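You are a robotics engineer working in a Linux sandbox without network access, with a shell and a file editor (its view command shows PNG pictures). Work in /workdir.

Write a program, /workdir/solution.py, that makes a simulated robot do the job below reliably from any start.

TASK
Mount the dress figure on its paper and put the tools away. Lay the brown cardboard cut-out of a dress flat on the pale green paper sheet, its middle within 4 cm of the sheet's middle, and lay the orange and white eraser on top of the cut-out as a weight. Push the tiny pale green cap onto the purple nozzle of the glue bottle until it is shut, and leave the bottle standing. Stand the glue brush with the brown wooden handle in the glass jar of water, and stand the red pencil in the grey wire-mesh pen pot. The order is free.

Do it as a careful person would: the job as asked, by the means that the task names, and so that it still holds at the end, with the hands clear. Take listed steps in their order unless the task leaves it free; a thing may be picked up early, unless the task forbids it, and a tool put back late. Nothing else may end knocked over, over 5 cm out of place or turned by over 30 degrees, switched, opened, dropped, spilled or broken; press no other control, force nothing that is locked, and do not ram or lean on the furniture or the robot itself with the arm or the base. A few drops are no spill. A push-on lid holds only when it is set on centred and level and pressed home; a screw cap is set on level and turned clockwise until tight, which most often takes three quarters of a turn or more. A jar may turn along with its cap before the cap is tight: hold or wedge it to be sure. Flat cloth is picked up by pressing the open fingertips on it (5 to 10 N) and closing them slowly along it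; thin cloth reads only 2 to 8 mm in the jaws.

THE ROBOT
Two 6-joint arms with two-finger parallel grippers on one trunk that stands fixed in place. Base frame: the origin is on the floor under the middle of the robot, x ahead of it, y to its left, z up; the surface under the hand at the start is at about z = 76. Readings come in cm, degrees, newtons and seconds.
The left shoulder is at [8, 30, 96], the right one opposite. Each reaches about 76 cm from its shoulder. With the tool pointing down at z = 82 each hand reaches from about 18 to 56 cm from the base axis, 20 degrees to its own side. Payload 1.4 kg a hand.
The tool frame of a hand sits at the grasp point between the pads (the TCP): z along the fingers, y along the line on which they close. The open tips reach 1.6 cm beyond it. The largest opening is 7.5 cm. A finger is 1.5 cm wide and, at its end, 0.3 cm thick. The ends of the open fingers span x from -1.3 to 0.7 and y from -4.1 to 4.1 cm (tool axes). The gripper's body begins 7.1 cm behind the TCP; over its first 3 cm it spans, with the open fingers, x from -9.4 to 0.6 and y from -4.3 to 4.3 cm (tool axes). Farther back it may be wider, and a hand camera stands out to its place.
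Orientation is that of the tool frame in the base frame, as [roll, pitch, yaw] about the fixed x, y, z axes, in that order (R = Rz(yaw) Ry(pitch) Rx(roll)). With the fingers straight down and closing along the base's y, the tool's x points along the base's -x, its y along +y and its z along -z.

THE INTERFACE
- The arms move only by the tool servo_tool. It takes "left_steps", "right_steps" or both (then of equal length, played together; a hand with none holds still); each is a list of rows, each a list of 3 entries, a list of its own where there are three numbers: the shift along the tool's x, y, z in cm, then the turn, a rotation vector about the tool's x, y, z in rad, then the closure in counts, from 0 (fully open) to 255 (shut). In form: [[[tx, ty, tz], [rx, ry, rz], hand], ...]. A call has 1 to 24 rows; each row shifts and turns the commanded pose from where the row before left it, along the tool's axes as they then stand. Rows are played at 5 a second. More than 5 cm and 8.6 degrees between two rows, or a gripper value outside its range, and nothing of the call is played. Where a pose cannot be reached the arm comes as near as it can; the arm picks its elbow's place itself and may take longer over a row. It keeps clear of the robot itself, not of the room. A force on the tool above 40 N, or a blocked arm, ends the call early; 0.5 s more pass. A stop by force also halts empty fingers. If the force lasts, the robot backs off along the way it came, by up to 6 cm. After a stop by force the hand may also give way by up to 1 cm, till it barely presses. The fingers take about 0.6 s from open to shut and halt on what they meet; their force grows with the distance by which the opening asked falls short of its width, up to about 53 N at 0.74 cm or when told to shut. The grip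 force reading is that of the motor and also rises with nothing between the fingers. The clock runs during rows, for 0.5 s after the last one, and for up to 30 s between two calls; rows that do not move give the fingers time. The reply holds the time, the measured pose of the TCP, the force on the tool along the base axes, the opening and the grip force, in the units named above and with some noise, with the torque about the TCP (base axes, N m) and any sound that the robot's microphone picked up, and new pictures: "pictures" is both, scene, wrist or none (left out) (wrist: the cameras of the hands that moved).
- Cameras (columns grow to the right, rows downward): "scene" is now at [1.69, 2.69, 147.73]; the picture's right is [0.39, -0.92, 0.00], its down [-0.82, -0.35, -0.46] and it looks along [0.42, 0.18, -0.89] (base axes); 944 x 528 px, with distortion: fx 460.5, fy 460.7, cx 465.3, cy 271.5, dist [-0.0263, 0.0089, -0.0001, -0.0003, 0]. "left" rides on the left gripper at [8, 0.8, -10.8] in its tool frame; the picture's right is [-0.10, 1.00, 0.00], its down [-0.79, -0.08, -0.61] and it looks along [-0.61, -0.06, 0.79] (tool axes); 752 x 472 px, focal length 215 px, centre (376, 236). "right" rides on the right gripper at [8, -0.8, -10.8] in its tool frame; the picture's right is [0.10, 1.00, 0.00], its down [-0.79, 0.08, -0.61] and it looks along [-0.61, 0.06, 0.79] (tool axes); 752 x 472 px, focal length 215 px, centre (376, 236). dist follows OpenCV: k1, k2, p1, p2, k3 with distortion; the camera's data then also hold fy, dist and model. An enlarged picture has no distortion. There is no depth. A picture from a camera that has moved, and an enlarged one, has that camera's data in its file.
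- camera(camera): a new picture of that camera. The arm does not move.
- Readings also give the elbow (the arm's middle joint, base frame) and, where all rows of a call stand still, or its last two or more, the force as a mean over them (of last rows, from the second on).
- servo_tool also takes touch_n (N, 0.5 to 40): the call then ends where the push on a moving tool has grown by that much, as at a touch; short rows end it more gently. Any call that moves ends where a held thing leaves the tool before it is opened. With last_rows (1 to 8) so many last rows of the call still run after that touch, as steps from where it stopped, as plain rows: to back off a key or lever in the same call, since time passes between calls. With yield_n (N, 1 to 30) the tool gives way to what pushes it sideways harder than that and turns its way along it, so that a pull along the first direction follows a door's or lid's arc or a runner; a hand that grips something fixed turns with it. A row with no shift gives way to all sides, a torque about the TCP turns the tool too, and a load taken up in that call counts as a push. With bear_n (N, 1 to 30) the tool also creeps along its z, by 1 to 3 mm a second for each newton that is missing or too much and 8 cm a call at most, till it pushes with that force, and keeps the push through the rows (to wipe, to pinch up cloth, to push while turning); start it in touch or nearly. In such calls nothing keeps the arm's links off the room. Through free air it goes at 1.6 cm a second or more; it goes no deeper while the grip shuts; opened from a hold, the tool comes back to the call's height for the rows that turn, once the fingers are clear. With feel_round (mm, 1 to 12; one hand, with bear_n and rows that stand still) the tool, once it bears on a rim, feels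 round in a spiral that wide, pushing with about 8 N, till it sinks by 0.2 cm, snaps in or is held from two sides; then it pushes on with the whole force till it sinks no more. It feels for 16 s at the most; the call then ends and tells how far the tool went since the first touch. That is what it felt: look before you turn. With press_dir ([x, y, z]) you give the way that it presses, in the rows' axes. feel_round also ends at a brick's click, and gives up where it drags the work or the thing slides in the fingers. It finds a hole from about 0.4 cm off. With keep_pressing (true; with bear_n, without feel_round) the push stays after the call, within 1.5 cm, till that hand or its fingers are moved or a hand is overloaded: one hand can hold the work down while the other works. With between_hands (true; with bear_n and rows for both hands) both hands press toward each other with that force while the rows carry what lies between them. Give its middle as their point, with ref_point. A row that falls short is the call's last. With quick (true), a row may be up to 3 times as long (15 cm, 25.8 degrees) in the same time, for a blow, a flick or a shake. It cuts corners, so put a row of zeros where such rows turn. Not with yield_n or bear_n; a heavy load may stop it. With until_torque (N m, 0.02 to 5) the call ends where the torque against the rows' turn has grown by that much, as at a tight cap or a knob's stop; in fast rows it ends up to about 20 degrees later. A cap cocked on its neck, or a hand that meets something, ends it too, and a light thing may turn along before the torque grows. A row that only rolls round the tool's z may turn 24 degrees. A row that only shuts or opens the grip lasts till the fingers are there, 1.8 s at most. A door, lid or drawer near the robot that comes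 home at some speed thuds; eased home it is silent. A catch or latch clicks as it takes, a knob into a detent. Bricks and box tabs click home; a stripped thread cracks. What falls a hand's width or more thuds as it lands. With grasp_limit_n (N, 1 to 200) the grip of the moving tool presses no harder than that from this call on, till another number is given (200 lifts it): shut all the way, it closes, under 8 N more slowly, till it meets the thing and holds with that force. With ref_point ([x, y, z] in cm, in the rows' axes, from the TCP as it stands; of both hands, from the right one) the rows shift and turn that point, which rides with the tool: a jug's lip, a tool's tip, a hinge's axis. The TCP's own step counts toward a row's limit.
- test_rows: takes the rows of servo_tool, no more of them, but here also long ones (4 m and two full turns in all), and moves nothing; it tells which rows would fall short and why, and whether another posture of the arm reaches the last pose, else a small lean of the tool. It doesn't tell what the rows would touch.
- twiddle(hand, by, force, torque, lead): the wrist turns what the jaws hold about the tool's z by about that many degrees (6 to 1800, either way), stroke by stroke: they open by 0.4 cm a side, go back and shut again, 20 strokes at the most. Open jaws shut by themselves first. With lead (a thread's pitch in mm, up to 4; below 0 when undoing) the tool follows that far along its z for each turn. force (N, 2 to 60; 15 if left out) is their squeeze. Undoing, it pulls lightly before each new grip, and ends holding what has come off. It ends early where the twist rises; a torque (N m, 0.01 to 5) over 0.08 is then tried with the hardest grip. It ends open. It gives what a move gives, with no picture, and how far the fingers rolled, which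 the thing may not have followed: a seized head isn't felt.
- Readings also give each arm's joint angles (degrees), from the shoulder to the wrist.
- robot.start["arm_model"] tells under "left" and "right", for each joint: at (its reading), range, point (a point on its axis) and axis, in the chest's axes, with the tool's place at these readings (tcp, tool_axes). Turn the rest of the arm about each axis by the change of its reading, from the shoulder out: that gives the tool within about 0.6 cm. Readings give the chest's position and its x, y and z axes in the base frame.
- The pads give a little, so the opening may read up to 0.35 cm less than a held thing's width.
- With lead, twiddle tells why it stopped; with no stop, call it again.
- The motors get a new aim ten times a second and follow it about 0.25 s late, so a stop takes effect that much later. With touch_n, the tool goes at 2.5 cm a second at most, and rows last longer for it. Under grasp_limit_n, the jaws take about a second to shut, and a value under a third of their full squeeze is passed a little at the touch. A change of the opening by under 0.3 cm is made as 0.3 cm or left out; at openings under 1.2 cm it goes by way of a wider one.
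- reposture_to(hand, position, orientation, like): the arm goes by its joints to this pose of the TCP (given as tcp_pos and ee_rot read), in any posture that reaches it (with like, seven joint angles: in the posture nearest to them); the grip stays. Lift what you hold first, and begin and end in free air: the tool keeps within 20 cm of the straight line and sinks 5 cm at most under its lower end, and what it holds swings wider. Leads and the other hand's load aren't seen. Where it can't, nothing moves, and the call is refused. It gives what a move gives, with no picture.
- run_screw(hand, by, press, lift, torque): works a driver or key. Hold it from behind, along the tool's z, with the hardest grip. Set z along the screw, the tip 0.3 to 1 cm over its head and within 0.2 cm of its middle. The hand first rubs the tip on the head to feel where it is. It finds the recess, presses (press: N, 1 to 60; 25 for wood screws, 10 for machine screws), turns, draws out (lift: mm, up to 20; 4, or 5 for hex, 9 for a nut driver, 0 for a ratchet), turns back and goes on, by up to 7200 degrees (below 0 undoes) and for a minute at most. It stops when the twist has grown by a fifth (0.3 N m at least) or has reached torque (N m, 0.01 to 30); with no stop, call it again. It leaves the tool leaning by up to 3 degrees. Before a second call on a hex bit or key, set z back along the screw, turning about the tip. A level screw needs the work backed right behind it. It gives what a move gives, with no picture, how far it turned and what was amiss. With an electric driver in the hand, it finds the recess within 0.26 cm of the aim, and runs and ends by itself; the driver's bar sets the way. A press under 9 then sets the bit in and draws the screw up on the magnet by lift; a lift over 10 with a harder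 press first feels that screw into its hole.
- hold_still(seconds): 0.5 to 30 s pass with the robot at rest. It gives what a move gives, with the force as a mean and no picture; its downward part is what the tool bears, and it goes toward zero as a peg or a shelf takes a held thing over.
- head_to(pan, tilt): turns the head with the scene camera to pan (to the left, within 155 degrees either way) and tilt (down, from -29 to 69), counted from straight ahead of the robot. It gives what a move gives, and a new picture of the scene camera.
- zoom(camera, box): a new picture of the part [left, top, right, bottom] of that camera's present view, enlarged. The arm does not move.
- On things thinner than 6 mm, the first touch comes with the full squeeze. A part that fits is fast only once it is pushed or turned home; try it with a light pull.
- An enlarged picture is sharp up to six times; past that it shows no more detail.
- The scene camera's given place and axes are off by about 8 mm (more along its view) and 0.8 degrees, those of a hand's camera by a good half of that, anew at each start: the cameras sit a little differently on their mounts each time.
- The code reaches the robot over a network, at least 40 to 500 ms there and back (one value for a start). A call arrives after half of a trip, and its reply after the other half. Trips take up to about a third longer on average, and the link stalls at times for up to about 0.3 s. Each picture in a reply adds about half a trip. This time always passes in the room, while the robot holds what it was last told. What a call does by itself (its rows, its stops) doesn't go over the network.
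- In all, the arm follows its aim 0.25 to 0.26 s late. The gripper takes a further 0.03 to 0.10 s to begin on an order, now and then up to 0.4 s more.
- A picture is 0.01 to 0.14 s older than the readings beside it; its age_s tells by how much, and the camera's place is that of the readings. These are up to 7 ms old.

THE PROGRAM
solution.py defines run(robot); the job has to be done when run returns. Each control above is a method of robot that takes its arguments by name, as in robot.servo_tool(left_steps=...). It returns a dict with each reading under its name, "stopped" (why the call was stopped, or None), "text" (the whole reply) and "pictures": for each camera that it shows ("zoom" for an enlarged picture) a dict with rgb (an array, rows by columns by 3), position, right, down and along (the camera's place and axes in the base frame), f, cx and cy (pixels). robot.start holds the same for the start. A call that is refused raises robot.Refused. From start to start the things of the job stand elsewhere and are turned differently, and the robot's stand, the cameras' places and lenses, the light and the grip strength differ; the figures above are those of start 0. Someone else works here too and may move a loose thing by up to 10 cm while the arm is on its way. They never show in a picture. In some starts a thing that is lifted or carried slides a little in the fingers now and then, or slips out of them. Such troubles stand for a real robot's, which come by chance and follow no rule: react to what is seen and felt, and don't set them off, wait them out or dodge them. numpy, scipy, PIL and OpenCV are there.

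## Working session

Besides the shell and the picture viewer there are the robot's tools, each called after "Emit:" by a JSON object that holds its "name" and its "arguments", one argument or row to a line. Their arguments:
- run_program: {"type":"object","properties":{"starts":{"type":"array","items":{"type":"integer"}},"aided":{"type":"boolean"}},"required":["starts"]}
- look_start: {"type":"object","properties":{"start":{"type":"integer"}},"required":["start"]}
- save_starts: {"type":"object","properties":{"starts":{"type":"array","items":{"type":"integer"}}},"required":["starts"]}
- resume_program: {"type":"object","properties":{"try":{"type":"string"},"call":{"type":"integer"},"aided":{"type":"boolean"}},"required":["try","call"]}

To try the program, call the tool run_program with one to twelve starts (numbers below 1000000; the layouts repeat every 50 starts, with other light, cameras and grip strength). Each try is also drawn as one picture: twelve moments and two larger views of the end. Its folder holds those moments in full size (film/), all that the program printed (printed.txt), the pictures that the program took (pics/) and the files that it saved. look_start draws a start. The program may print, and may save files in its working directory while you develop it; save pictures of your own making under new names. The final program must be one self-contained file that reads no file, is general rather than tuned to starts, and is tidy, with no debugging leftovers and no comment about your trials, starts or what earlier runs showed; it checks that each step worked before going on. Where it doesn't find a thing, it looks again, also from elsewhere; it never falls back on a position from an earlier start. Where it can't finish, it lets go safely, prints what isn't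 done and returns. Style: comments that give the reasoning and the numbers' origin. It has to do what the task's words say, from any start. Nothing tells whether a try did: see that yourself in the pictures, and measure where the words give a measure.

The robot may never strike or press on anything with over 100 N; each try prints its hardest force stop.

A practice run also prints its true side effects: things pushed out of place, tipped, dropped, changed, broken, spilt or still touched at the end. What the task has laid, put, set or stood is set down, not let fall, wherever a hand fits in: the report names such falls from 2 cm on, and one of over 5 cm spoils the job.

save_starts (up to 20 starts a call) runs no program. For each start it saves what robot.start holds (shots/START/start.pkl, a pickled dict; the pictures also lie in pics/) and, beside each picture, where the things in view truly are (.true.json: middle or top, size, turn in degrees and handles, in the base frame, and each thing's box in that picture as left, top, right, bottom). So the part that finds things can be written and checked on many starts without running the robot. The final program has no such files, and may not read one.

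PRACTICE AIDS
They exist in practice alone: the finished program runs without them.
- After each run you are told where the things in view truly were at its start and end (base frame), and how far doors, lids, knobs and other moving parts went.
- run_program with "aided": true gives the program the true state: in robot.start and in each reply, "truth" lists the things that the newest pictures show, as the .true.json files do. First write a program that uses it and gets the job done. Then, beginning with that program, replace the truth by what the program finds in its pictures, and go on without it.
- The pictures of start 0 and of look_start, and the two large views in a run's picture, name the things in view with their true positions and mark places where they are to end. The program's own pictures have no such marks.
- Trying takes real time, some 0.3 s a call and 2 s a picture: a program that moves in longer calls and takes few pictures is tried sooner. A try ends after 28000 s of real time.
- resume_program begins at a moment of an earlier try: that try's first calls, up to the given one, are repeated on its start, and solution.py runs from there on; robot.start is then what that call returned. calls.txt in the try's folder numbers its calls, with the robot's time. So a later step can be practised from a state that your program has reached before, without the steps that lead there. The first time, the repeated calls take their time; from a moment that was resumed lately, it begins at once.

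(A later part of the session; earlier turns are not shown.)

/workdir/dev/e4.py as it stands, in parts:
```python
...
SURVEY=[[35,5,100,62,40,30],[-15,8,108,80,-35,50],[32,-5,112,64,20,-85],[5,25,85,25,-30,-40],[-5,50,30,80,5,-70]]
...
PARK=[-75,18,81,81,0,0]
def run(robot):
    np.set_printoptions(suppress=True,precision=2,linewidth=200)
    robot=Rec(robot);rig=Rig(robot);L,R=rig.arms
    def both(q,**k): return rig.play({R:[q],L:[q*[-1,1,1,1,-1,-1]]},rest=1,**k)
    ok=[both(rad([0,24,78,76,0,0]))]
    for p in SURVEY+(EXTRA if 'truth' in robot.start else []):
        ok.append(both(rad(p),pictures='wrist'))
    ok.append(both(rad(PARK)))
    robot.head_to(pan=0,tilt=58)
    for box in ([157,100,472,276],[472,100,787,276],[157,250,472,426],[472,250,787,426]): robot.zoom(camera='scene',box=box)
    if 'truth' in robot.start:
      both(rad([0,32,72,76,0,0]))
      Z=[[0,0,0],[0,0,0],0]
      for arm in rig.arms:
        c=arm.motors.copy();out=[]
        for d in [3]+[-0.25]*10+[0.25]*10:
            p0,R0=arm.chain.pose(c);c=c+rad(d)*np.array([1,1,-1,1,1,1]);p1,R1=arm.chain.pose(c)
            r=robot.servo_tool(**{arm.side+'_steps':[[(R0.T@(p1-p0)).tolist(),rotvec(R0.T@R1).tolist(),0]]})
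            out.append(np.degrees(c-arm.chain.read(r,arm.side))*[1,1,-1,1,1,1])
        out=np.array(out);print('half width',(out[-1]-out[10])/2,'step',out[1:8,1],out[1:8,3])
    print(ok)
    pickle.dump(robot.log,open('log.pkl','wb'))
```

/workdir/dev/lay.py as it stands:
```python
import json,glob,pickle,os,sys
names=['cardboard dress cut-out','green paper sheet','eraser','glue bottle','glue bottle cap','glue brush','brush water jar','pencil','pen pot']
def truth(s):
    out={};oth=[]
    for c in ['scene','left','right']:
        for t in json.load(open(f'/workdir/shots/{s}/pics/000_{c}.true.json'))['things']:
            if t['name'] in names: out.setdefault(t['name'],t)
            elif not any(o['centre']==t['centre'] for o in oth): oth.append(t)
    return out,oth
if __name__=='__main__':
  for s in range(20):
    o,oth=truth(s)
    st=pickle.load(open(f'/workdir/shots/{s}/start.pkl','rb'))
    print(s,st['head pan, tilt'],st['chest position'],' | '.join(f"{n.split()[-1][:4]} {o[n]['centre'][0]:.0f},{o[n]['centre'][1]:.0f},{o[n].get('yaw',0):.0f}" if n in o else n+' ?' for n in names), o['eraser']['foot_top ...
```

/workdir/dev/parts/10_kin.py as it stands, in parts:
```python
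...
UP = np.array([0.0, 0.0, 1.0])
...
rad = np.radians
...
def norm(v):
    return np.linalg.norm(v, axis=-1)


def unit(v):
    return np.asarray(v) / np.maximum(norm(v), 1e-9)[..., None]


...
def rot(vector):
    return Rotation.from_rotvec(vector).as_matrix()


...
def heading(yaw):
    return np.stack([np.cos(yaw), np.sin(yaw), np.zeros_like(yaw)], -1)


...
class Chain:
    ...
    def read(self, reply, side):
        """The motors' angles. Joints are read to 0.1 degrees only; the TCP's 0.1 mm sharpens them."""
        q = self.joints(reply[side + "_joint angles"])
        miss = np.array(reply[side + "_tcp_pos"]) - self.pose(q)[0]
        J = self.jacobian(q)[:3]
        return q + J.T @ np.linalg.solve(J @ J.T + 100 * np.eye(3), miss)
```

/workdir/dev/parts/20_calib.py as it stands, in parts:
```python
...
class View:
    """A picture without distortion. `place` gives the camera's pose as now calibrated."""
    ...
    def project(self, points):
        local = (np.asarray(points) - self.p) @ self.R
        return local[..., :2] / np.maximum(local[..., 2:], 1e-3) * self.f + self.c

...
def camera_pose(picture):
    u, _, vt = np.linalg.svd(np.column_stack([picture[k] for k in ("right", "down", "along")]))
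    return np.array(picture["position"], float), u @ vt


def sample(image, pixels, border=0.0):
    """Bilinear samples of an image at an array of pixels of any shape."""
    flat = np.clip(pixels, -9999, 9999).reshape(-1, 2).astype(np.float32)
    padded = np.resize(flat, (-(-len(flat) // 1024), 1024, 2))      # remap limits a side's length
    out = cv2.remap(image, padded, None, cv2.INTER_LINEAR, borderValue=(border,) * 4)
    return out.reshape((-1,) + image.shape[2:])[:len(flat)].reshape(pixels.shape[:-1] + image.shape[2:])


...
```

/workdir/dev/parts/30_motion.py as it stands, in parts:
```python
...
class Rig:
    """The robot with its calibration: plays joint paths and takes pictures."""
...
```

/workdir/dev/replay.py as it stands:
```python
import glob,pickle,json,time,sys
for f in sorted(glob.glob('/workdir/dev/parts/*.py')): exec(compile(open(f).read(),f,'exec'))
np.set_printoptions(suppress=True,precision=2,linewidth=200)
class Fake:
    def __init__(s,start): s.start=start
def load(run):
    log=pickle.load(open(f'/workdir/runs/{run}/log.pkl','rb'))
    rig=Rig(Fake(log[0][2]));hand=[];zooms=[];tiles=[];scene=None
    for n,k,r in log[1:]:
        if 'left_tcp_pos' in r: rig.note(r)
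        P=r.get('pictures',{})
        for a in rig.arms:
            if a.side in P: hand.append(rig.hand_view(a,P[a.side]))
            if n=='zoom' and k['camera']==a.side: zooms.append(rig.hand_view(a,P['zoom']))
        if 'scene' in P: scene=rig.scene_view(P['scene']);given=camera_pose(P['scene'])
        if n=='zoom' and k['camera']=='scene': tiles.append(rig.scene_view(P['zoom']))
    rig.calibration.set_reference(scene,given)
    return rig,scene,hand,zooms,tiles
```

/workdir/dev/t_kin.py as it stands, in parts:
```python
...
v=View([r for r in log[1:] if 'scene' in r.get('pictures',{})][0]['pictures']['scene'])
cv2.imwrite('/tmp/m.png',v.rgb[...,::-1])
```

Emit:
{"name": "run_program", "arguments": {
  "starts": [53,59,62,69,79,87,95,99]
}}

```text
start 53: the program ran to its end; ended at 33 s after 13 calls; force stops 0; side effects: none; picture: runs/009_start53/film.png
truly, at the start (base frame, cm): cardboard dress cut-out middle [48.1, -21.2, 76.2], turned 75.0 degrees; green paper sheet middle [24.0, -17.0, 76.2], its own corners [[13.1, -2.4, 76.1], [13.9, -32.0, 77.0], [34.9, -31.3, 77.4], [34.1, -1.9, 76.1]], 100% lying open; eraser middle [53.4, -13.1, 76.6], turned -179.0 degrees; glue bottle middle [25.7, 10.7, 82.4], turned -63.0 degrees; glue brush middle [22.4, 19.8, 76.6], turned 12.0 degrees; brush water jar middle [58.6, -0.2, 80.4], turned -27.0 degrees; pencil middle [46.5, 18.0, 76.4], turned -90.0 degrees; pen pot middle [48.1, -1.4, 80.9], turned 6.0 degrees; masking tape roll middle [55.0, 30.0, 76.9], turned -90.0 degrees; glue bottle cap middle [28.0, 5.0, 77.1], turned -90.0 degrees; lake photo middle [46.5, 56.5, 76.1], its own corners [[41.3, 59.1, 76.0], [42.1, 52.7, 76.0], [51.7, 53.9, 76.0], [50.9, 60.3, 76.0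]], 100% lying open; cardboard strut middle [60.0, 51.0, 76.2], turned -102.0 degrees; photo frame middle [67.6, 21.6, 76.5], turned -90.0 degrees; cardboard base middle [24.9, 54.8, 76.5], turned 0.0 degrees; rolled paper rose middle [47.0, -58.5, 76.6], turned -90.0 degrees; rolled paper rose middle [53.5, -57.5, 76.6], turned -90.0 degrees
truly, at the end (base frame, cm): cardboard dress cut-out middle [48.1, -21.2, 76.2], turned 75.0 degrees; green paper sheet middle [24.0, -17.0, 76.2], its own corners [[13.1, -2.4, 76.1], [13.9, -32.0, 77.0], [34.9, -31.3, 77.4], [34.1, -1.9, 76.1]], 100% lying open; eraser middle [53.4, -13.1, 76.6], turned -179.0 degrees; glue bottle middle [25.7, 10.7, 82.4], turned -63.0 degrees; glue brush middle [22.4, 19.8, 76.6], turned 12.0 degrees; brush water jar middle [58.6, -0.2, 80.4], turned -27.0 degrees; pencil middle [46.5, 18.0, 76.4], turned -90.0 degrees; pen pot middle [48.1, -1.4, 80.9], turned 6.0 degrees; cardboard base middle [24.9, 54.8, 76.5], turned 0.0 degrees; lake photo middle [46.5, 56.5, 76.1], its own corners [[41.3, 59.1, 76.0], [42.1, 52.7, 76.0], [51.7, 53.9, 76.0], [50.9, 60.3, 76.0]], 100% lying open; rolled paper rose middle [47.0, -58.5, 76.6], turned -90.0 degrees; poppies photo middle [47.5, 66.0, 76.2], its own corners [[43.2, 69.9, 76.0], [42.2, 63.6, 76.0], [51.8, 62.1, 76.0], [52.8, 68.4, 76.0]], 100% lying open; rolled paper rose middle [51.5, -62.5, 76.6], turned -90.0 degrees
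truly, parts that move: printer power key slides from 0 (shut) to 2 (open) mm: -0 at the start, -0 to -0 on the way, -0 at the end; printer print key slides from 0 (shut) to 2 (open) mm: -0 at the start, -0 to -0 on the way, -0 at the end; glue gun stand turns from 0 (shut) to 95 (open) degrees: 0.2 at the start, 0.2 to 0.2 on the way, 0.2 at the end; glue gun switch slides from 0 (shut) to 7 (open) mm: 0 at the start, 0 to 0 on the way, 0 at the end
[True, True, True, True, True, True, True]

start 59: the program ran to its end; ended at 35 s after 13 calls; force stops 0; side effects: none; picture: runs/009_start59/film.png
truly, at the start (base frame, cm): cardboard dress cut-out middle [42.3, -10.6, 76.2], turned -7.0 degrees; green paper sheet middle [24.0, -12.0, 76.2], its own corners [[13.1, 2.6, 76.1], [13.9, -27.0, 77.0], [34.9, -26.3, 77.4], [34.1, 3.1, 76.1]], 100% lying open; eraser middle [52.7, -15.1, 76.6], turned 5.0 degrees; glue bottle middle [38.8, 7.3, 82.4], turned -106.0 degrees; glue brush middle [23.6, 21.4, 76.6], turned 95.0 degrees; brush water jar middle [56.2, 1.9, 80.4], turned 90.0 degrees; pencil middle [39.0, 31.3, 76.4], turned 92.0 degrees; pen pot middle [46.1, 19.3, 80.9], turned -7.0 degrees; masking tape roll middle [55.0, 35.0, 76.9], turned -90.0 degrees; glue bottle cap middle [28.0, 10.0, 77.1], turned -90.0 degrees; rolled paper rose middle [47.0, -53.5, 76.6], turned -90.0 degrees; rolled paper rose middle [53.5, -52.5, 76.6], turned -90.0 degrees; photo frame middle [67.6, 26.6, 76.5], turned -90.0 degrees; rolled paper rose middle [51.5, -57.5, 76.6], turned -90.0 degrees; wooden star middle [61.0, -52.2, 76.2], turned -80.0 degrees; lake photo middle [46.5, 61.5, 76.1], its own corners [[41.3, 64.1, 76.0], [42.1, 57.7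, 76.0], [51.7, 58.9, 76.0], [50.9, 65.3, 76.0]], 100% lying open
truly, at the end (base frame, cm): cardboard dress cut-out middle [42.3, -10.6, 76.2], turned -7.0 degrees; green paper sheet middle [24.0, -12.0, 76.2], its own corners [[13.1, 2.6, 76.1], [13.9, -27.0, 77.0], [34.9, -26.3, 77.4], [34.1, 3.1, 76.1]], 100% lying open; eraser middle [52.7, -15.1, 76.6], turned 5.0 degrees; glue bottle middle [38.8, 7.3, 82.4], turned -106.0 degrees; glue brush middle [23.6, 21.4, 76.6], turned 95.0 degrees; brush water jar middle [56.2, 1.9, 80.4], turned 90.0 degrees; pencil middle [39.0, 31.3, 76.4], turned 92.0 degrees; pen pot middle [46.1, 19.3, 80.9], turned -7.0 degrees; cardboard base middle [24.9, 59.8, 76.5], turned 0.0 degrees; lake photo middle [46.5, 61.5, 76.1], its own corners [[41.3, 64.1, 76.0], [42.1, 57.7, 76.0], [51.7, 58.9, 76.0], [50.9, 65.3, 76.0]], 100% lying open; rolled paper rose middle [47.0, -53.5, 76.6], turned -90.0 degrees; poppies photo middle [47.5, 71.0, 76.2], its own corners [[43.2, 74.9, 76.0], [42.2, 68.6, 76.0], [51.8, 67.1, 76.0], [52.8, 73.4, 76.0]], 100% lying open; rolled paper rose middle [51.5, -57.5, 76.6], turned -90.0 degrees
truly, parts that move: glue gun stand turns from 0 (shut) to 95 (open) degrees: 0.2 at the start, 0.2 to 0.2 on the way, 0.2 at the end; printer power key slides from 0 (shut) to 2 (open) mm: -0 at the start, -0 to -0 on the way, -0 at the end; printer print key slides from 0 (shut) to 2 (open) mm: -0 at the start, -0 to -0 on the way, -0 at the end
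[True, True, True, True, True, True, True]

start 62: the program ran to its end; ended at 33 s after 13 calls; force stops 0; side effects: none; picture: runs/009_start62/film.png
truly, at the start (base frame, cm): cardboard dress cut-out middle [52.6, -26.5, 76.2], turned 3.0 degrees; green paper sheet middle [34.0, -17.0, 76.2], its own corners [[23.1, -2.4, 76.1], [23.9, -32.0, 77.0], [44.9, -31.3, 77.4], [44.1, -1.9, 76.1]], 100% lying open; eraser middle [61.9, -21.3, 76.6], turned 126.0 degrees; glue bottle middle [32.2, 7.9, 82.4], turned 126.0 degrees; glue brush middle [54.4, 35.0, 76.6], turned 71.0 degrees; brush water jar middle [56.7, 1.3, 80.4], turned 100.0 degrees; pencil middle [38.4, 22.2, 76.4], turned 46.0 degrees; pen pot middle [69.1, 0.5, 80.9], turned -68.0 degrees; glue bottle cap middle [38.0, 5.0, 77.1], turned -90.0 degrees; cardboard base middle [34.9, 54.8, 76.5], turned 0.0 degrees; masking tape roll middle [65.0, 30.0, 76.9], turned -90.0 degrees; lake photo middle [56.5, 56.5, 76.1], its own corners [[51.3, 59.1, 76.0], [52.1, 52.7, 76.0], [61.7, 53.9, 76.0], [60.9, 60.3, 76.0]], 100% lying open; rolled paper rose middle [57.0, -58.5, 76.6], turned -90.0 degrees; rolled paper rose middle [63.5, -57.5, 76.6], turned -90.0 degrees; cardboard strut middle [70.0, 51.0, 76.2], turned -102.0 degrees; rolled paper rose middle [61.5, -62.5, 76.6], turned -90.0 degrees
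truly, at the end (base frame, cm): cardboard dress cut-out middle [52.6, -26.5, 76.2], turned 3.0 degrees; green paper sheet middle [34.0, -17.0, 76.2], its own corners [[23.1, -2.4, 76.1], [23.9, -32.0, 77.0], [44.9, -31.3, 77.4], [44.1, -1.9, 76.1]], 100% lying open; eraser middle [61.9, -21.3, 76.6], turned 126.0 degrees; glue bottle middle [32.2, 7.9, 82.4], turned 126.0 degrees; glue brush middle [54.4, 35.0, 76.6], turned 71.0 degrees; brush water jar middle [56.7, 1.3, 80.4], turned 100.0 degrees; pencil middle [38.4, 22.2, 76.4], turned 46.0 degrees; pen pot middle [69.1, 0.5, 80.9], turned -68.0 degrees; cardboard base middle [34.9, 54.8, 76.5], turned 0.0 degrees
[True, True, True, True, True, True, True]

start 69: the program ran to its end; ended at 32 s after 13 calls; force stops 0; side effects: none; picture: runs/009_start69/film.png
truly, at the start (base frame, cm): cardboard dress cut-out middle [55.7, -18.2, 76.2], turned 175.0 degrees; green paper sheet middle [39.0, -12.0, 76.2], its own corners [[28.1, 2.6, 76.1], [28.9, -27.0, 77.0], [49.9, -26.3, 77.4], [49.1, 3.1, 76.1]], 100% lying open; eraser middle [75.9, -17.8, 76.6], turned 111.0 degrees; glue bottle middle [36.1, 9.0, 82.4], turned -140.0 degrees; glue brush middle [41.8, 36.4, 76.6], turned 117.0 degrees; brush water jar middle [59.7, 3.2, 80.4], turned -74.0 degrees; pencil middle [45.2, 19.5, 76.4], turned -179.0 degrees; pen pot middle [70.9, 10.5, 80.9], turned -146.0 degrees; glue bottle cap middle [43.0, 10.0, 77.1], turned -90.0 degrees; cardboard base middle [39.9, 59.8, 76.5], turned 0.0 degrees; masking tape roll middle [70.0, 35.0, 76.9], turned -90.0 degrees; rolled paper rose middle [62.0, -53.5, 76.6], turned -90.0 degrees; rolled paper rose middle [68.5, -52.5, 76.6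], turned -90.0 degrees; rolled paper rose middle [66.5, -57.5, 76.6], turned -90.0 degrees; lake photo middle [61.5, 61.5, 76.1], its own corners [[56.3, 64.1, 76.0], [57.1, 57.7, 76.0], [66.7, 58.9, 76.0], [65.9, 65.3, 76.0]], 100% lying open; wooden star middle [76.0, -52.2, 76.2], turned -80.0 degrees
truly, at the end (base frame, cm): cardboard dress cut-out middle [55.7, -18.2, 76.2], turned 175.0 degrees; green paper sheet middle [39.0, -12.0, 76.2], its own corners [[28.1, 2.6, 76.1], [28.9, -27.0, 77.0], [49.9, -26.3, 77.4], [49.1, 3.1, 76.1]], 100% lying open; eraser middle [75.9, -17.8, 76.6], turned 111.0 degrees; glue bottle middle [36.1, 9.0, 82.4], turned -140.0 degrees; glue brush middle [41.8, 36.4, 76.6], turned 117.0 degrees; brush water jar middle [59.7, 3.2, 80.4], turned -74.0 degrees; pencil middle [45.2, 19.5, 76.4], turned -179.0 degrees; pen pot middle [70.9, 10.5, 80.9], turned -146.0 degrees; cardboard base middle [39.9, 59.8, 76.5], turned 0.0 degrees
[True, True, True, True, True, True, True]

start 79: the program ran to its end; ended at 31 s after 13 calls; force stops 0; side effects: none; picture: runs/009_start79/film.png
truly, at the start (base frame, cm): cardboard dress cut-out middle [21.9, -42.9, 76.2], turned -147.0 degrees; green paper sheet middle [12.0, -21.9, 76.2], its own corners [[14.6, -3.9, 76.1], [-5.7, -25.4, 77.0], [9.6, -39.7, 77.4], [29.9, -18.4, 76.1]], 100% lying open; eraser middle [40.4, -49.0, 76.6], turned -130.0 degrees; glue bottle middle [37.8, -8.1, 82.4], turned -159.0 degrees; glue brush middle [59.8, 1.2, 76.6], turned 61.0 degrees; brush water jar middle [32.0, -26.7, 80.4], turned -57.0 degrees; pencil middle [39.7, 2.6, 76.4], turned 120.0 degrees; pen pot middle [43.7, -36.1, 80.9], turned 39.0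 degrees; glue bottle cap middle [30.4, -9.2, 77.1], turned -135.0 degrees; cardboard base middle [63.5, 28.2, 76.5], turned -45.0 degrees; photo frame middle [70.1, -25.5, 76.5], turned -135.0 degrees; masking tape roll middle [67.2, -10.6, 76.9], turned -135.0 degrees; printer print key middle [77.2, -47.7, 79.1], slid to -0.0 (shut 0.0, open 0.2); printer cord middle [71.1, -58.9, 76.5]; ruler middle [29.3, -71.8, 76.1], turned -136.0 degrees
truly, at the end (base frame, cm): cardboard dress cut-out middle [21.9, -42.9, 76.2], turned -147.0 degrees; green paper sheet middle [12.0, -21.9, 76.2], its own corners [[14.6, -3.9, 76.1], [-5.7, -25.4, 77.0], [9.6, -39.7, 77.4], [29.9, -18.4, 76.1]], 100% lying open; eraser middle [40.4, -49.0, 76.6], turned -130.0 degrees; glue bottle middle [37.8, -8.1, 82.4], turned -159.0 degrees; glue brush middle [59.8, 1.2, 76.6], turned 61.0 degrees; brush water jar middle [32.0, -26.7, 80.4], turned -57.0 degrees; pencil middle [39.7, 2.6, 76.4], turned 120.0 degrees; pen pot middle [43.7, -36.1, 80.9], turned 39.0 degrees; rolled paper rose middle [4.2, -71.4, 76.6], turned -135.0 degrees; rolled paper rose middle [-1.1, -67.5, 76.6], turned -135.0 degrees; wooden star middle [9.8, -76.5, 76.2], turned -125.0 degrees; ruler middle [29.3, -71.8, 76.1], turned -136.0 degrees; rolled paper rose middle [-0.7, -73.5, 76.6], turned -135.0 degrees; wooden heart middle [14.6, -80.5, 76.2], turned -115.0 degrees; wooden star middle [4.9, -79.4, 76.2], turned -95.0 degrees; glue gun switch middle [33.0, -84.4, 87.0], slid to 0.0 (shut 0.0, open 0.7)
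truly, parts that move: printer print key slides from 0 (shut) to 2 (open) mm: -0 at the start, -0 to -0 on the way, -0 at the end; printer power key slides from 0 (shut) to 2 (open) mm: -0 at the start, -0 to -0 on the way, -0 at the end; printer lid turns from 0 (shut) to 105 (open) degrees: -0 at the start, -0 to -0 on the way, -0 at the end; glue gun switch slides from 0 (shut) to 7 (open) mm: 0 at the start, 0 to 0 on the way, 0 at the end
[True, True, True, True, True, True, True]

start 87: the program ran to its end; ended at 34 s after 13 calls; force stops 0; side effects: none; picture: runs/009_start87/film.png
truly, at the start (base frame, cm): cardboard dress cut-out middle [51.3, -32.4, 76.2], turned -37.0 degrees; green paper sheet middle [29.0, -17.0, 76.2], its own corners [[18.1, -2.4, 76.1], [18.9, -32.0, 77.0], [39.9, -31.3, 77.4], [39.1, -1.9, 76.1]], 100% lying open; eraser middle [57.6, -8.9, 76.6], turned 12.0 degrees; glue bottle middle [42.0, 1.5, 82.4], turned -59.0 degrees; glue brush middle [42.7, 23.2, 76.6], turned 95.0 degrees; brush water jar middle [46.5, -18.7, 80.4], turned -4.0 degrees; pencil middle [25.8, 13.6, 76.4], turned -68.0 degrees; pen pot middle [52.1, 8.6, 80.9], turned 97.0 degrees; masking tape roll middle [60.0, 30.0, 76.9], turned -90.0 degrees; glue bottle cap middle [33.0, 5.0, 77.1], turned -90.0 degrees; cardboard base middle [29.9, 54.8, 76.5], turned 0.0 degrees; lake photo middle [51.5, 56.5, 76.1], its own corners [[46.3, 59.1, 76.0], [47.1, 52.7, 76.0], [56.7, 53.9, 76.0], [55.9, 60.3, 76.0]], 100% lying open; rolled paper rose middle [52.0, -58.5, 76.6], turned -90.0 degrees; cardboard strut middle [65.0, 51.0, 76.2], turned -102.0 degrees; rolled paper rose middle [58.5, -57.5, 76.6], turned -90.0 degrees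; photo frame middle [72.6, 21.6, 76.5], turned -90.0 degrees
truly, at the end (base frame, cm): cardboard dress cut-out middle [51.3, -32.4, 76.2], turned -37.0 degrees; green paper sheet middle [29.0, -17.0, 76.2], its own corners [[18.1, -2.4, 76.1], [18.9, -32.0, 77.0], [39.9, -31.3, 77.4], [39.1, -1.9, 76.1]], 100% lying open; eraser middle [57.6, -8.9, 76.6], turned 12.0 degrees; glue bottle middle [42.0, 1.5, 82.4], turned -59.0 degrees; glue brush middle [42.7, 23.2, 76.6], turned 95.0 degrees; brush water jar middle [46.5, -18.7, 80.4], turned -4.0 degrees; pencil middle [25.8, 13.6, 76.4], turned -68.0 degrees; pen pot middle [52.1, 8.6, 80.9], turned 97.0 degrees; cardboard base middle [29.9, 54.8, 76.5], turned 0.0 degrees; lake photo middle [51.5, 56.5, 76.1], its own corners [[46.3, 59.1, 76.0], [47.1, 52.7, 76.0], [56.7, 53.9, 76.0], [55.9, 60.3, 76.0]], 100% lying open; rolled paper rose middle [52.0, -58.5, 76.6], turned -90.0 degrees; poppies photo middle [52.5, 66.0, 76.2], its own corners [[48.2, 69.9, 76.0], [47.2, 63.6, 76.0], [56.8, 62.1, 76.0], [57.8, 68.4, 76.0]], 100% lying open
truly, parts that move: printer power key slides from 0 (shut) to 2 (open) mm: -0 at the start, -0 to -0 on the way, -0 at the end
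[True, True, True, True, True, True, True]

start 95: the program ran to its end; ended at 30 s after 13 calls; force stops 0; side effects: none; picture: runs/009_start95/film.png
truly, at the start (base frame, cm): cardboard dress cut-out middle [51.8, -12.4, 76.2], turned -77.0 degrees; green paper sheet middle [24.0, -7.0, 76.2], its own corners [[13.1, 7.6, 76.1], [13.9, -22.0, 77.0], [34.9, -21.3, 77.4], [34.1, 8.1, 76.1]], 100% lying open; eraser middle [59.0, -3.2, 76.6], turned -12.0 degrees; glue bottle middle [46.4, 13.0, 82.4], turned -4.0 degrees; glue brush middle [43.5, 26.6, 76.6], turned -93.0 degrees; brush water jar middle [44.4, 4.9, 80.4], turned -59.0 degrees; pencil middle [29.9, 34.2, 76.4], turned 13.0 degrees; pen pot middle [56.1, 13.4, 80.9], turned 115.0 degrees; masking tape roll middle [55.0, 40.0, 76.9], turned -90.0 degrees; glue bottle cap middle [28.0, 15.0, 77.1], turned -90.0 degrees; rolled paper rose middle [47.0, -48.5, 76.6], turned -90.0 degrees; rolled paper rose middle [53.5, -47.5, 76.6], turned -90.0 degrees; rolled paper rose middle [51.5, -52.5, 76.6], turned -90.0 degrees; photo frame middle [67.6, 31.6, 76.5], turned -90.0 degrees; wooden star middle [59.6, -52.6, 76.2], turned -50.0 degrees; ruler middle [71.5, -30.0, 76.1], turned -91.0 degrees
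truly, at the end (base frame, cm): cardboard dress cut-out middle [51.8, -12.4, 76.2], turned -77.0 degrees; green paper sheet middle [24.0, -7.0, 76.2], its own corners [[13.1, 7.6, 76.1], [13.9, -22.0, 77.0], [34.9, -21.3, 77.4], [34.1, 8.1, 76.1]], 100% lying open; eraser middle [59.0, -3.2, 76.6], turned -12.0 degrees; glue bottle middle [46.4, 13.0, 82.4], turned -4.0 degrees; glue brush middle [43.5, 26.6, 76.6], turned -93.0 degrees; brush water jar middle [44.4, 4.9, 80.4], turned -59.0 degrees; pencil middle [29.9, 34.2, 76.4], turned 13.0 degrees; pen pot middle [56.1, 13.4, 80.9], turned 115.0 degrees; cardboard base middle [24.9, 64.8, 76.5], turned 0.0 degrees; lake photo middle [46.5, 66.5, 76.1], its own corners [[41.3, 69.1, 76.0], [42.1, 62.7, 76.0], [51.7, 63.9, 76.0], [50.9, 70.3, 76.0]], 100% lying open; rolled paper rose middle [47.0, -48.5, 76.6], turned -90.0 degrees; poppies photo middle [47.5, 76.0, 76.2], its own corners [[43.2, 79.9, 76.0], [42.2, 73.6, 76.0], [51.8, 72.1, 76.0], [52.8, 78.4, 76.0]], 100% lying open; rolled paper rose middle [51.5, -52.5, 76.6], turned -90.0 degrees
truly, parts that move: glue gun stand turns from 0 (shut) to 95 (open) degrees: 0.2 at the start, 0.2 to 0.2 on the way, 0.2 at the end; glue gun trigger slides from 0 (shut) to 11 (open) mm: -0 at the start, -0 to -0 on the way, -0 at the end; glue stick in the gun slides from 0 (shut) to 52 (open) mm: 0 at the start, 0 to 0 on the way, 0 at the end
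[True, True, True, True, True, True, True]

start 99: the program ran to its end; ended at 33 s after 13 calls; force stops 0; side effects: none; picture: runs/009_start99/film.png
truly, at the start (base frame, cm): cardboard dress cut-out middle [51.2, -23.3, 76.2], turned 89.0 degrees; green paper sheet middle [29.0, -12.0, 76.2], its own corners [[18.1, 2.6, 76.1], [18.9, -27.0, 77.0], [39.9, -26.3, 77.4], [39.1, 3.1, 76.1]], 100% lying open; eraser middle [62.2, -7.2, 76.6], turned -131.0 degrees; glue bottle middle [39.4, 5.8, 82.4], turned -163.0 degrees; glue brush middle [29.4, 36.3, 76.6], turned 84.0 degrees; brush water jar middle [48.1, 7.1, 80.4], turned -92.0 degrees; pencil middle [35.7, 17.2, 76.4], turned -12.0 degrees; pen pot middle [59.9, 3.2, 80.9], turned 175.0 degrees; glue bottle cap middle [33.0, 10.0, 77.1], turned -90.0 degrees; masking tape roll middle [60.0, 35.0, 76.9], turned -90.0 degrees; rolled paper rose middle [52.0, -53.5, 76.6], turned -90.0 degrees; rolled paper rose middle [58.5, -52.5, 76.6], turned -90.0 degrees; cardboard base middle [29.9, 59.8, 76.5], turned 0.0 degrees; rolled paper rose middle [56.5, -57.5, 76.6], turned -90.0 degrees; photo frame middle [72.6, 26.6, 76.5], turned -90.0 degrees; lake photo middle [51.5, 61.5, 76.1], its own corners [[46.3, 64.1, 76.0], [47.1, 57.7, 76.0], [56.7, 58.9, 76.0], [55.9, 65.3, 76.0]], 100% lying open
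truly, at the end (base frame, cm): cardboard dress cut-out middle [51.2, -23.3, 76.2], turned 89.0 degrees; green paper sheet middle [29.0, -12.0, 76.2], its own corners [[18.1, 2.6, 76.1], [18.9, -27.0, 77.0], [39.9, -26.3, 77.4], [39.1, 3.1, 76.1]], 100% lying open; eraser middle [62.2, -7.2, 76.6], turned -131.0 degrees; glue bottle middle [39.4, 5.8, 82.4], turned -163.0 degrees; glue brush middle [29.4, 36.3, 76.6], turned 84.0 degrees; brush water jar middle [48.1, 7.1, 80.4], turned -92.0 degrees; pencil middle [35.7, 17.2, 76.4], turned -12.0 degrees; pen pot middle [59.9, 3.2, 80.9], turned 175.0 degrees; cardboard base middle [29.9, 59.8, 76.5], turned 0.0 degrees; lake photo middle [51.5, 61.5, 76.1], its own corners [[46.3, 64.1, 76.0], [47.1, 57.7, 76.0], [56.7, 58.9, 76.0], [55.9, 65.3, 76.0]], 100% lying open
truly, parts that move: glue gun switch slides from 0 (shut) to 7 (open) mm: 0 at the start, 0 to 0 on the way, 0 at the end; printer power key slides from 0 (shut) to 2 (open) mm: -0 at the start, -0 to -0 on the way, -0 at the end; glue gun stand turns from 0 (shut) to 95 (open) degrees: 0.2 at the start, 0.2 to 0.2 on the way, 0.2 at the end
[True, True, True, True, True, True, True]
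```

```bash
cd /workdir
cat > /tmp/t.py <<'E'
exec(open('/workdir/dev/replay.py').read())
sys.path.insert(0,'/workdir/dev');from mont import mont
log=pickle.load(open('/workdir/runs/005_start0/log.pkl','rb'))
Z=[r['pictures']['zoom'] for r in log if 'zoom' in r.get('pictures',{})]
def view(pic):
    p,R=camera_pose(pic);return View(pic,lambda:(p+[0.08,0.72,0],rot(rad([-.22,.8,-2.01]))@R))
def draw(v,O,U,V,ur,vr,s):
    a,b=np.meshgrid(np.arange(*ur,1/s),np.arange(*vr,-1/s));im=sample(v.rgb,v.project(np.array(O)+a[...,None]*U+b[...,None]*V))[...,::-1].copy()
    for g in range(int(ur[0]),int(ur[1])+1): x=int((g-ur[0])*s);cv2.line(im,(x,0),(x,len(im)),(255,200,0) if g else (0,0,255),1);cv2.putText(im,str(g),(x+1,10),0,.35,(0,0,255))
    for g in range(int(vr[1]),int(vr[0])+1): y=int((vr[0]-g)*s);cv2.line(im,(0,y),(im.shape[1],y),(255,200,0) if g else (0,0,255),1);cv2.putText(im,str(g),(0,y-1),0,.35,(0,0,255))
    return im
h=lambda d:heading(rad(np.array(float(d))))
v=view(Z[5]);A=draw(v,[57,-18,76.3],h(48),h(138),(-10,10),(4,-4),45)
a,b=np.meshgrid(np.arange(-10,10,.02),np.arange(-4.5,4.5,.02));im=sample(v.rgb,v.project(np.array([57,-18,76.3])+a[...,None]*h(48)+b[...,None]*h(138))).astype(float)
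m=((np.log((im[...,0]+8)/(im[...,2]+8))>0.2)&(im.mean(-1)>55)).astype(np.uint8);c=max(cv2.findContours(m,0,1)[0],key=len)[:,0]*.02+[-10,-4.5]
mu=c.mean(0);d=np.linalg.svd(c-mu)[2];d=d*np.sign(np.diag(d))[:,None];c=(c-mu)@d.T;c-=(c.min(0)+c.max(0))/2;print(mu,d,c.max(0))
print([(float(round(x,1)),float(round(np.ptp(c[np.abs(c[:,0]-x)<.04,1])/2,2))) for x in np.arange(-8.5,8.6,.3)])
B=draw(view(Z[6]),[31.8,39,76.7],h(-95),h(-5),(-10,10),(2,-2),45);C=draw(view(Z[7]),[46.6,33,76.5],h(107),h(197),(-10,10),(1,-1),45);D=draw(view(Z[4]),[65.8,2.2,77.2],h(81),h(171),(-10,10),(2,-2),45)
left=np.vstack([A,B,C,D]);ims=[]
for k,P,r,top in ((0,[48,12.3,76],3,14),(2,[58,-1.2,76],4.5,14)):
    v=view(Z[k]);u=unit((np.array(P)-v.p)*[1,1,0]);print('slope',(v.p[2]-82)/norm((np.array(P)-v.p)[:2]));ims.append(draw(v,P,np.cross(u,UP),UP,(-r,r),(top,-4),45))
cv2.imwrite('/tmp/m.png',np.hstack([left]+[i[:len(left)] for i in ims]))
E
python3 /tmp/t.py
```

```text
[-2.8  -0.21] [[ 1.   -0.02]
 [ 0.02  1.  ]] [8.44 3.36]Traceback (most recent call last):
  File "/tmp/t.py", line 17, in <module>
    print([(float(round(x,1)),float(round(np.ptp(c[np.abs(c[:,0]-x)<.04,1])/2,2))) for x in np.arange(-8.5,8.6,.3)])
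                                          ~~~~~~^^^^^^^^^^^^^^^^^^^^^^^^^^^
    return _methods._ptp(a, axis=axis, out=out, **kwargs)
           ~~~~~~~~~~~~~^^^^^^^^^^^^^^^^^^^^^^^^^^^^^^^^^
    umr_maximum(a, axis, None, out, keepdims),
    ~~~~~~~~~~~^^^^^^^^^^^^^^^^^^^^^^^^^^^^^^
ValueError: zero-size array to reduction operation maximum which has no identity
```

View /tmp/m.png

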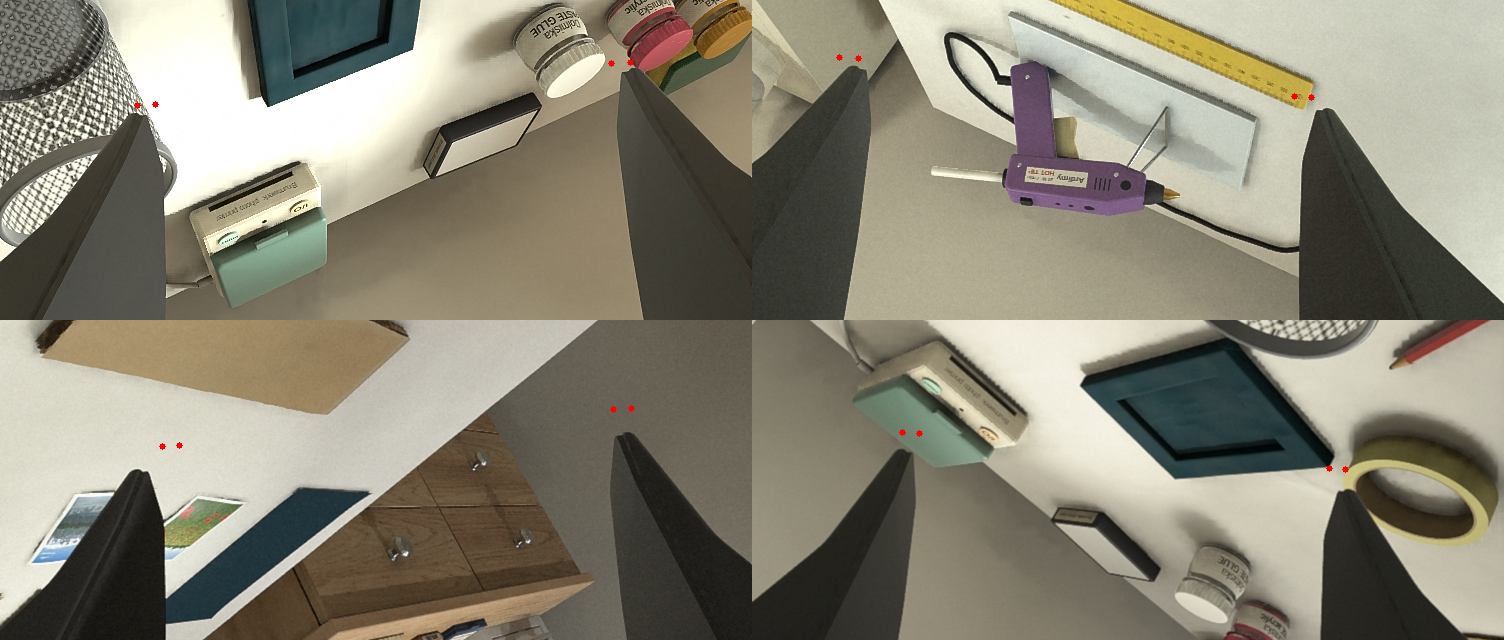

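```bash
cd /workdir; ls; ls dev dev/parts runs
```

```text
dev
pics
runs
shots
solution.py
start0
dev:
col.py
e1.py
e2.py
e3.py
e4.py
fit0.py
kin0.py
lay.py
loc0.py
mont.py
parts
replay.py
shape.py
stat.py
t_kin.py

dev/parts:
10_kin.py
20_calib.py
30_motion.py

runs:
004_start0
005_start0
006_start0
006_start1
006_start5
007_start1
008_start2
008_start27
009_start53
009_start59
009_start62
009_start69
009_start79
009_start87
009_start95
009_start99
```

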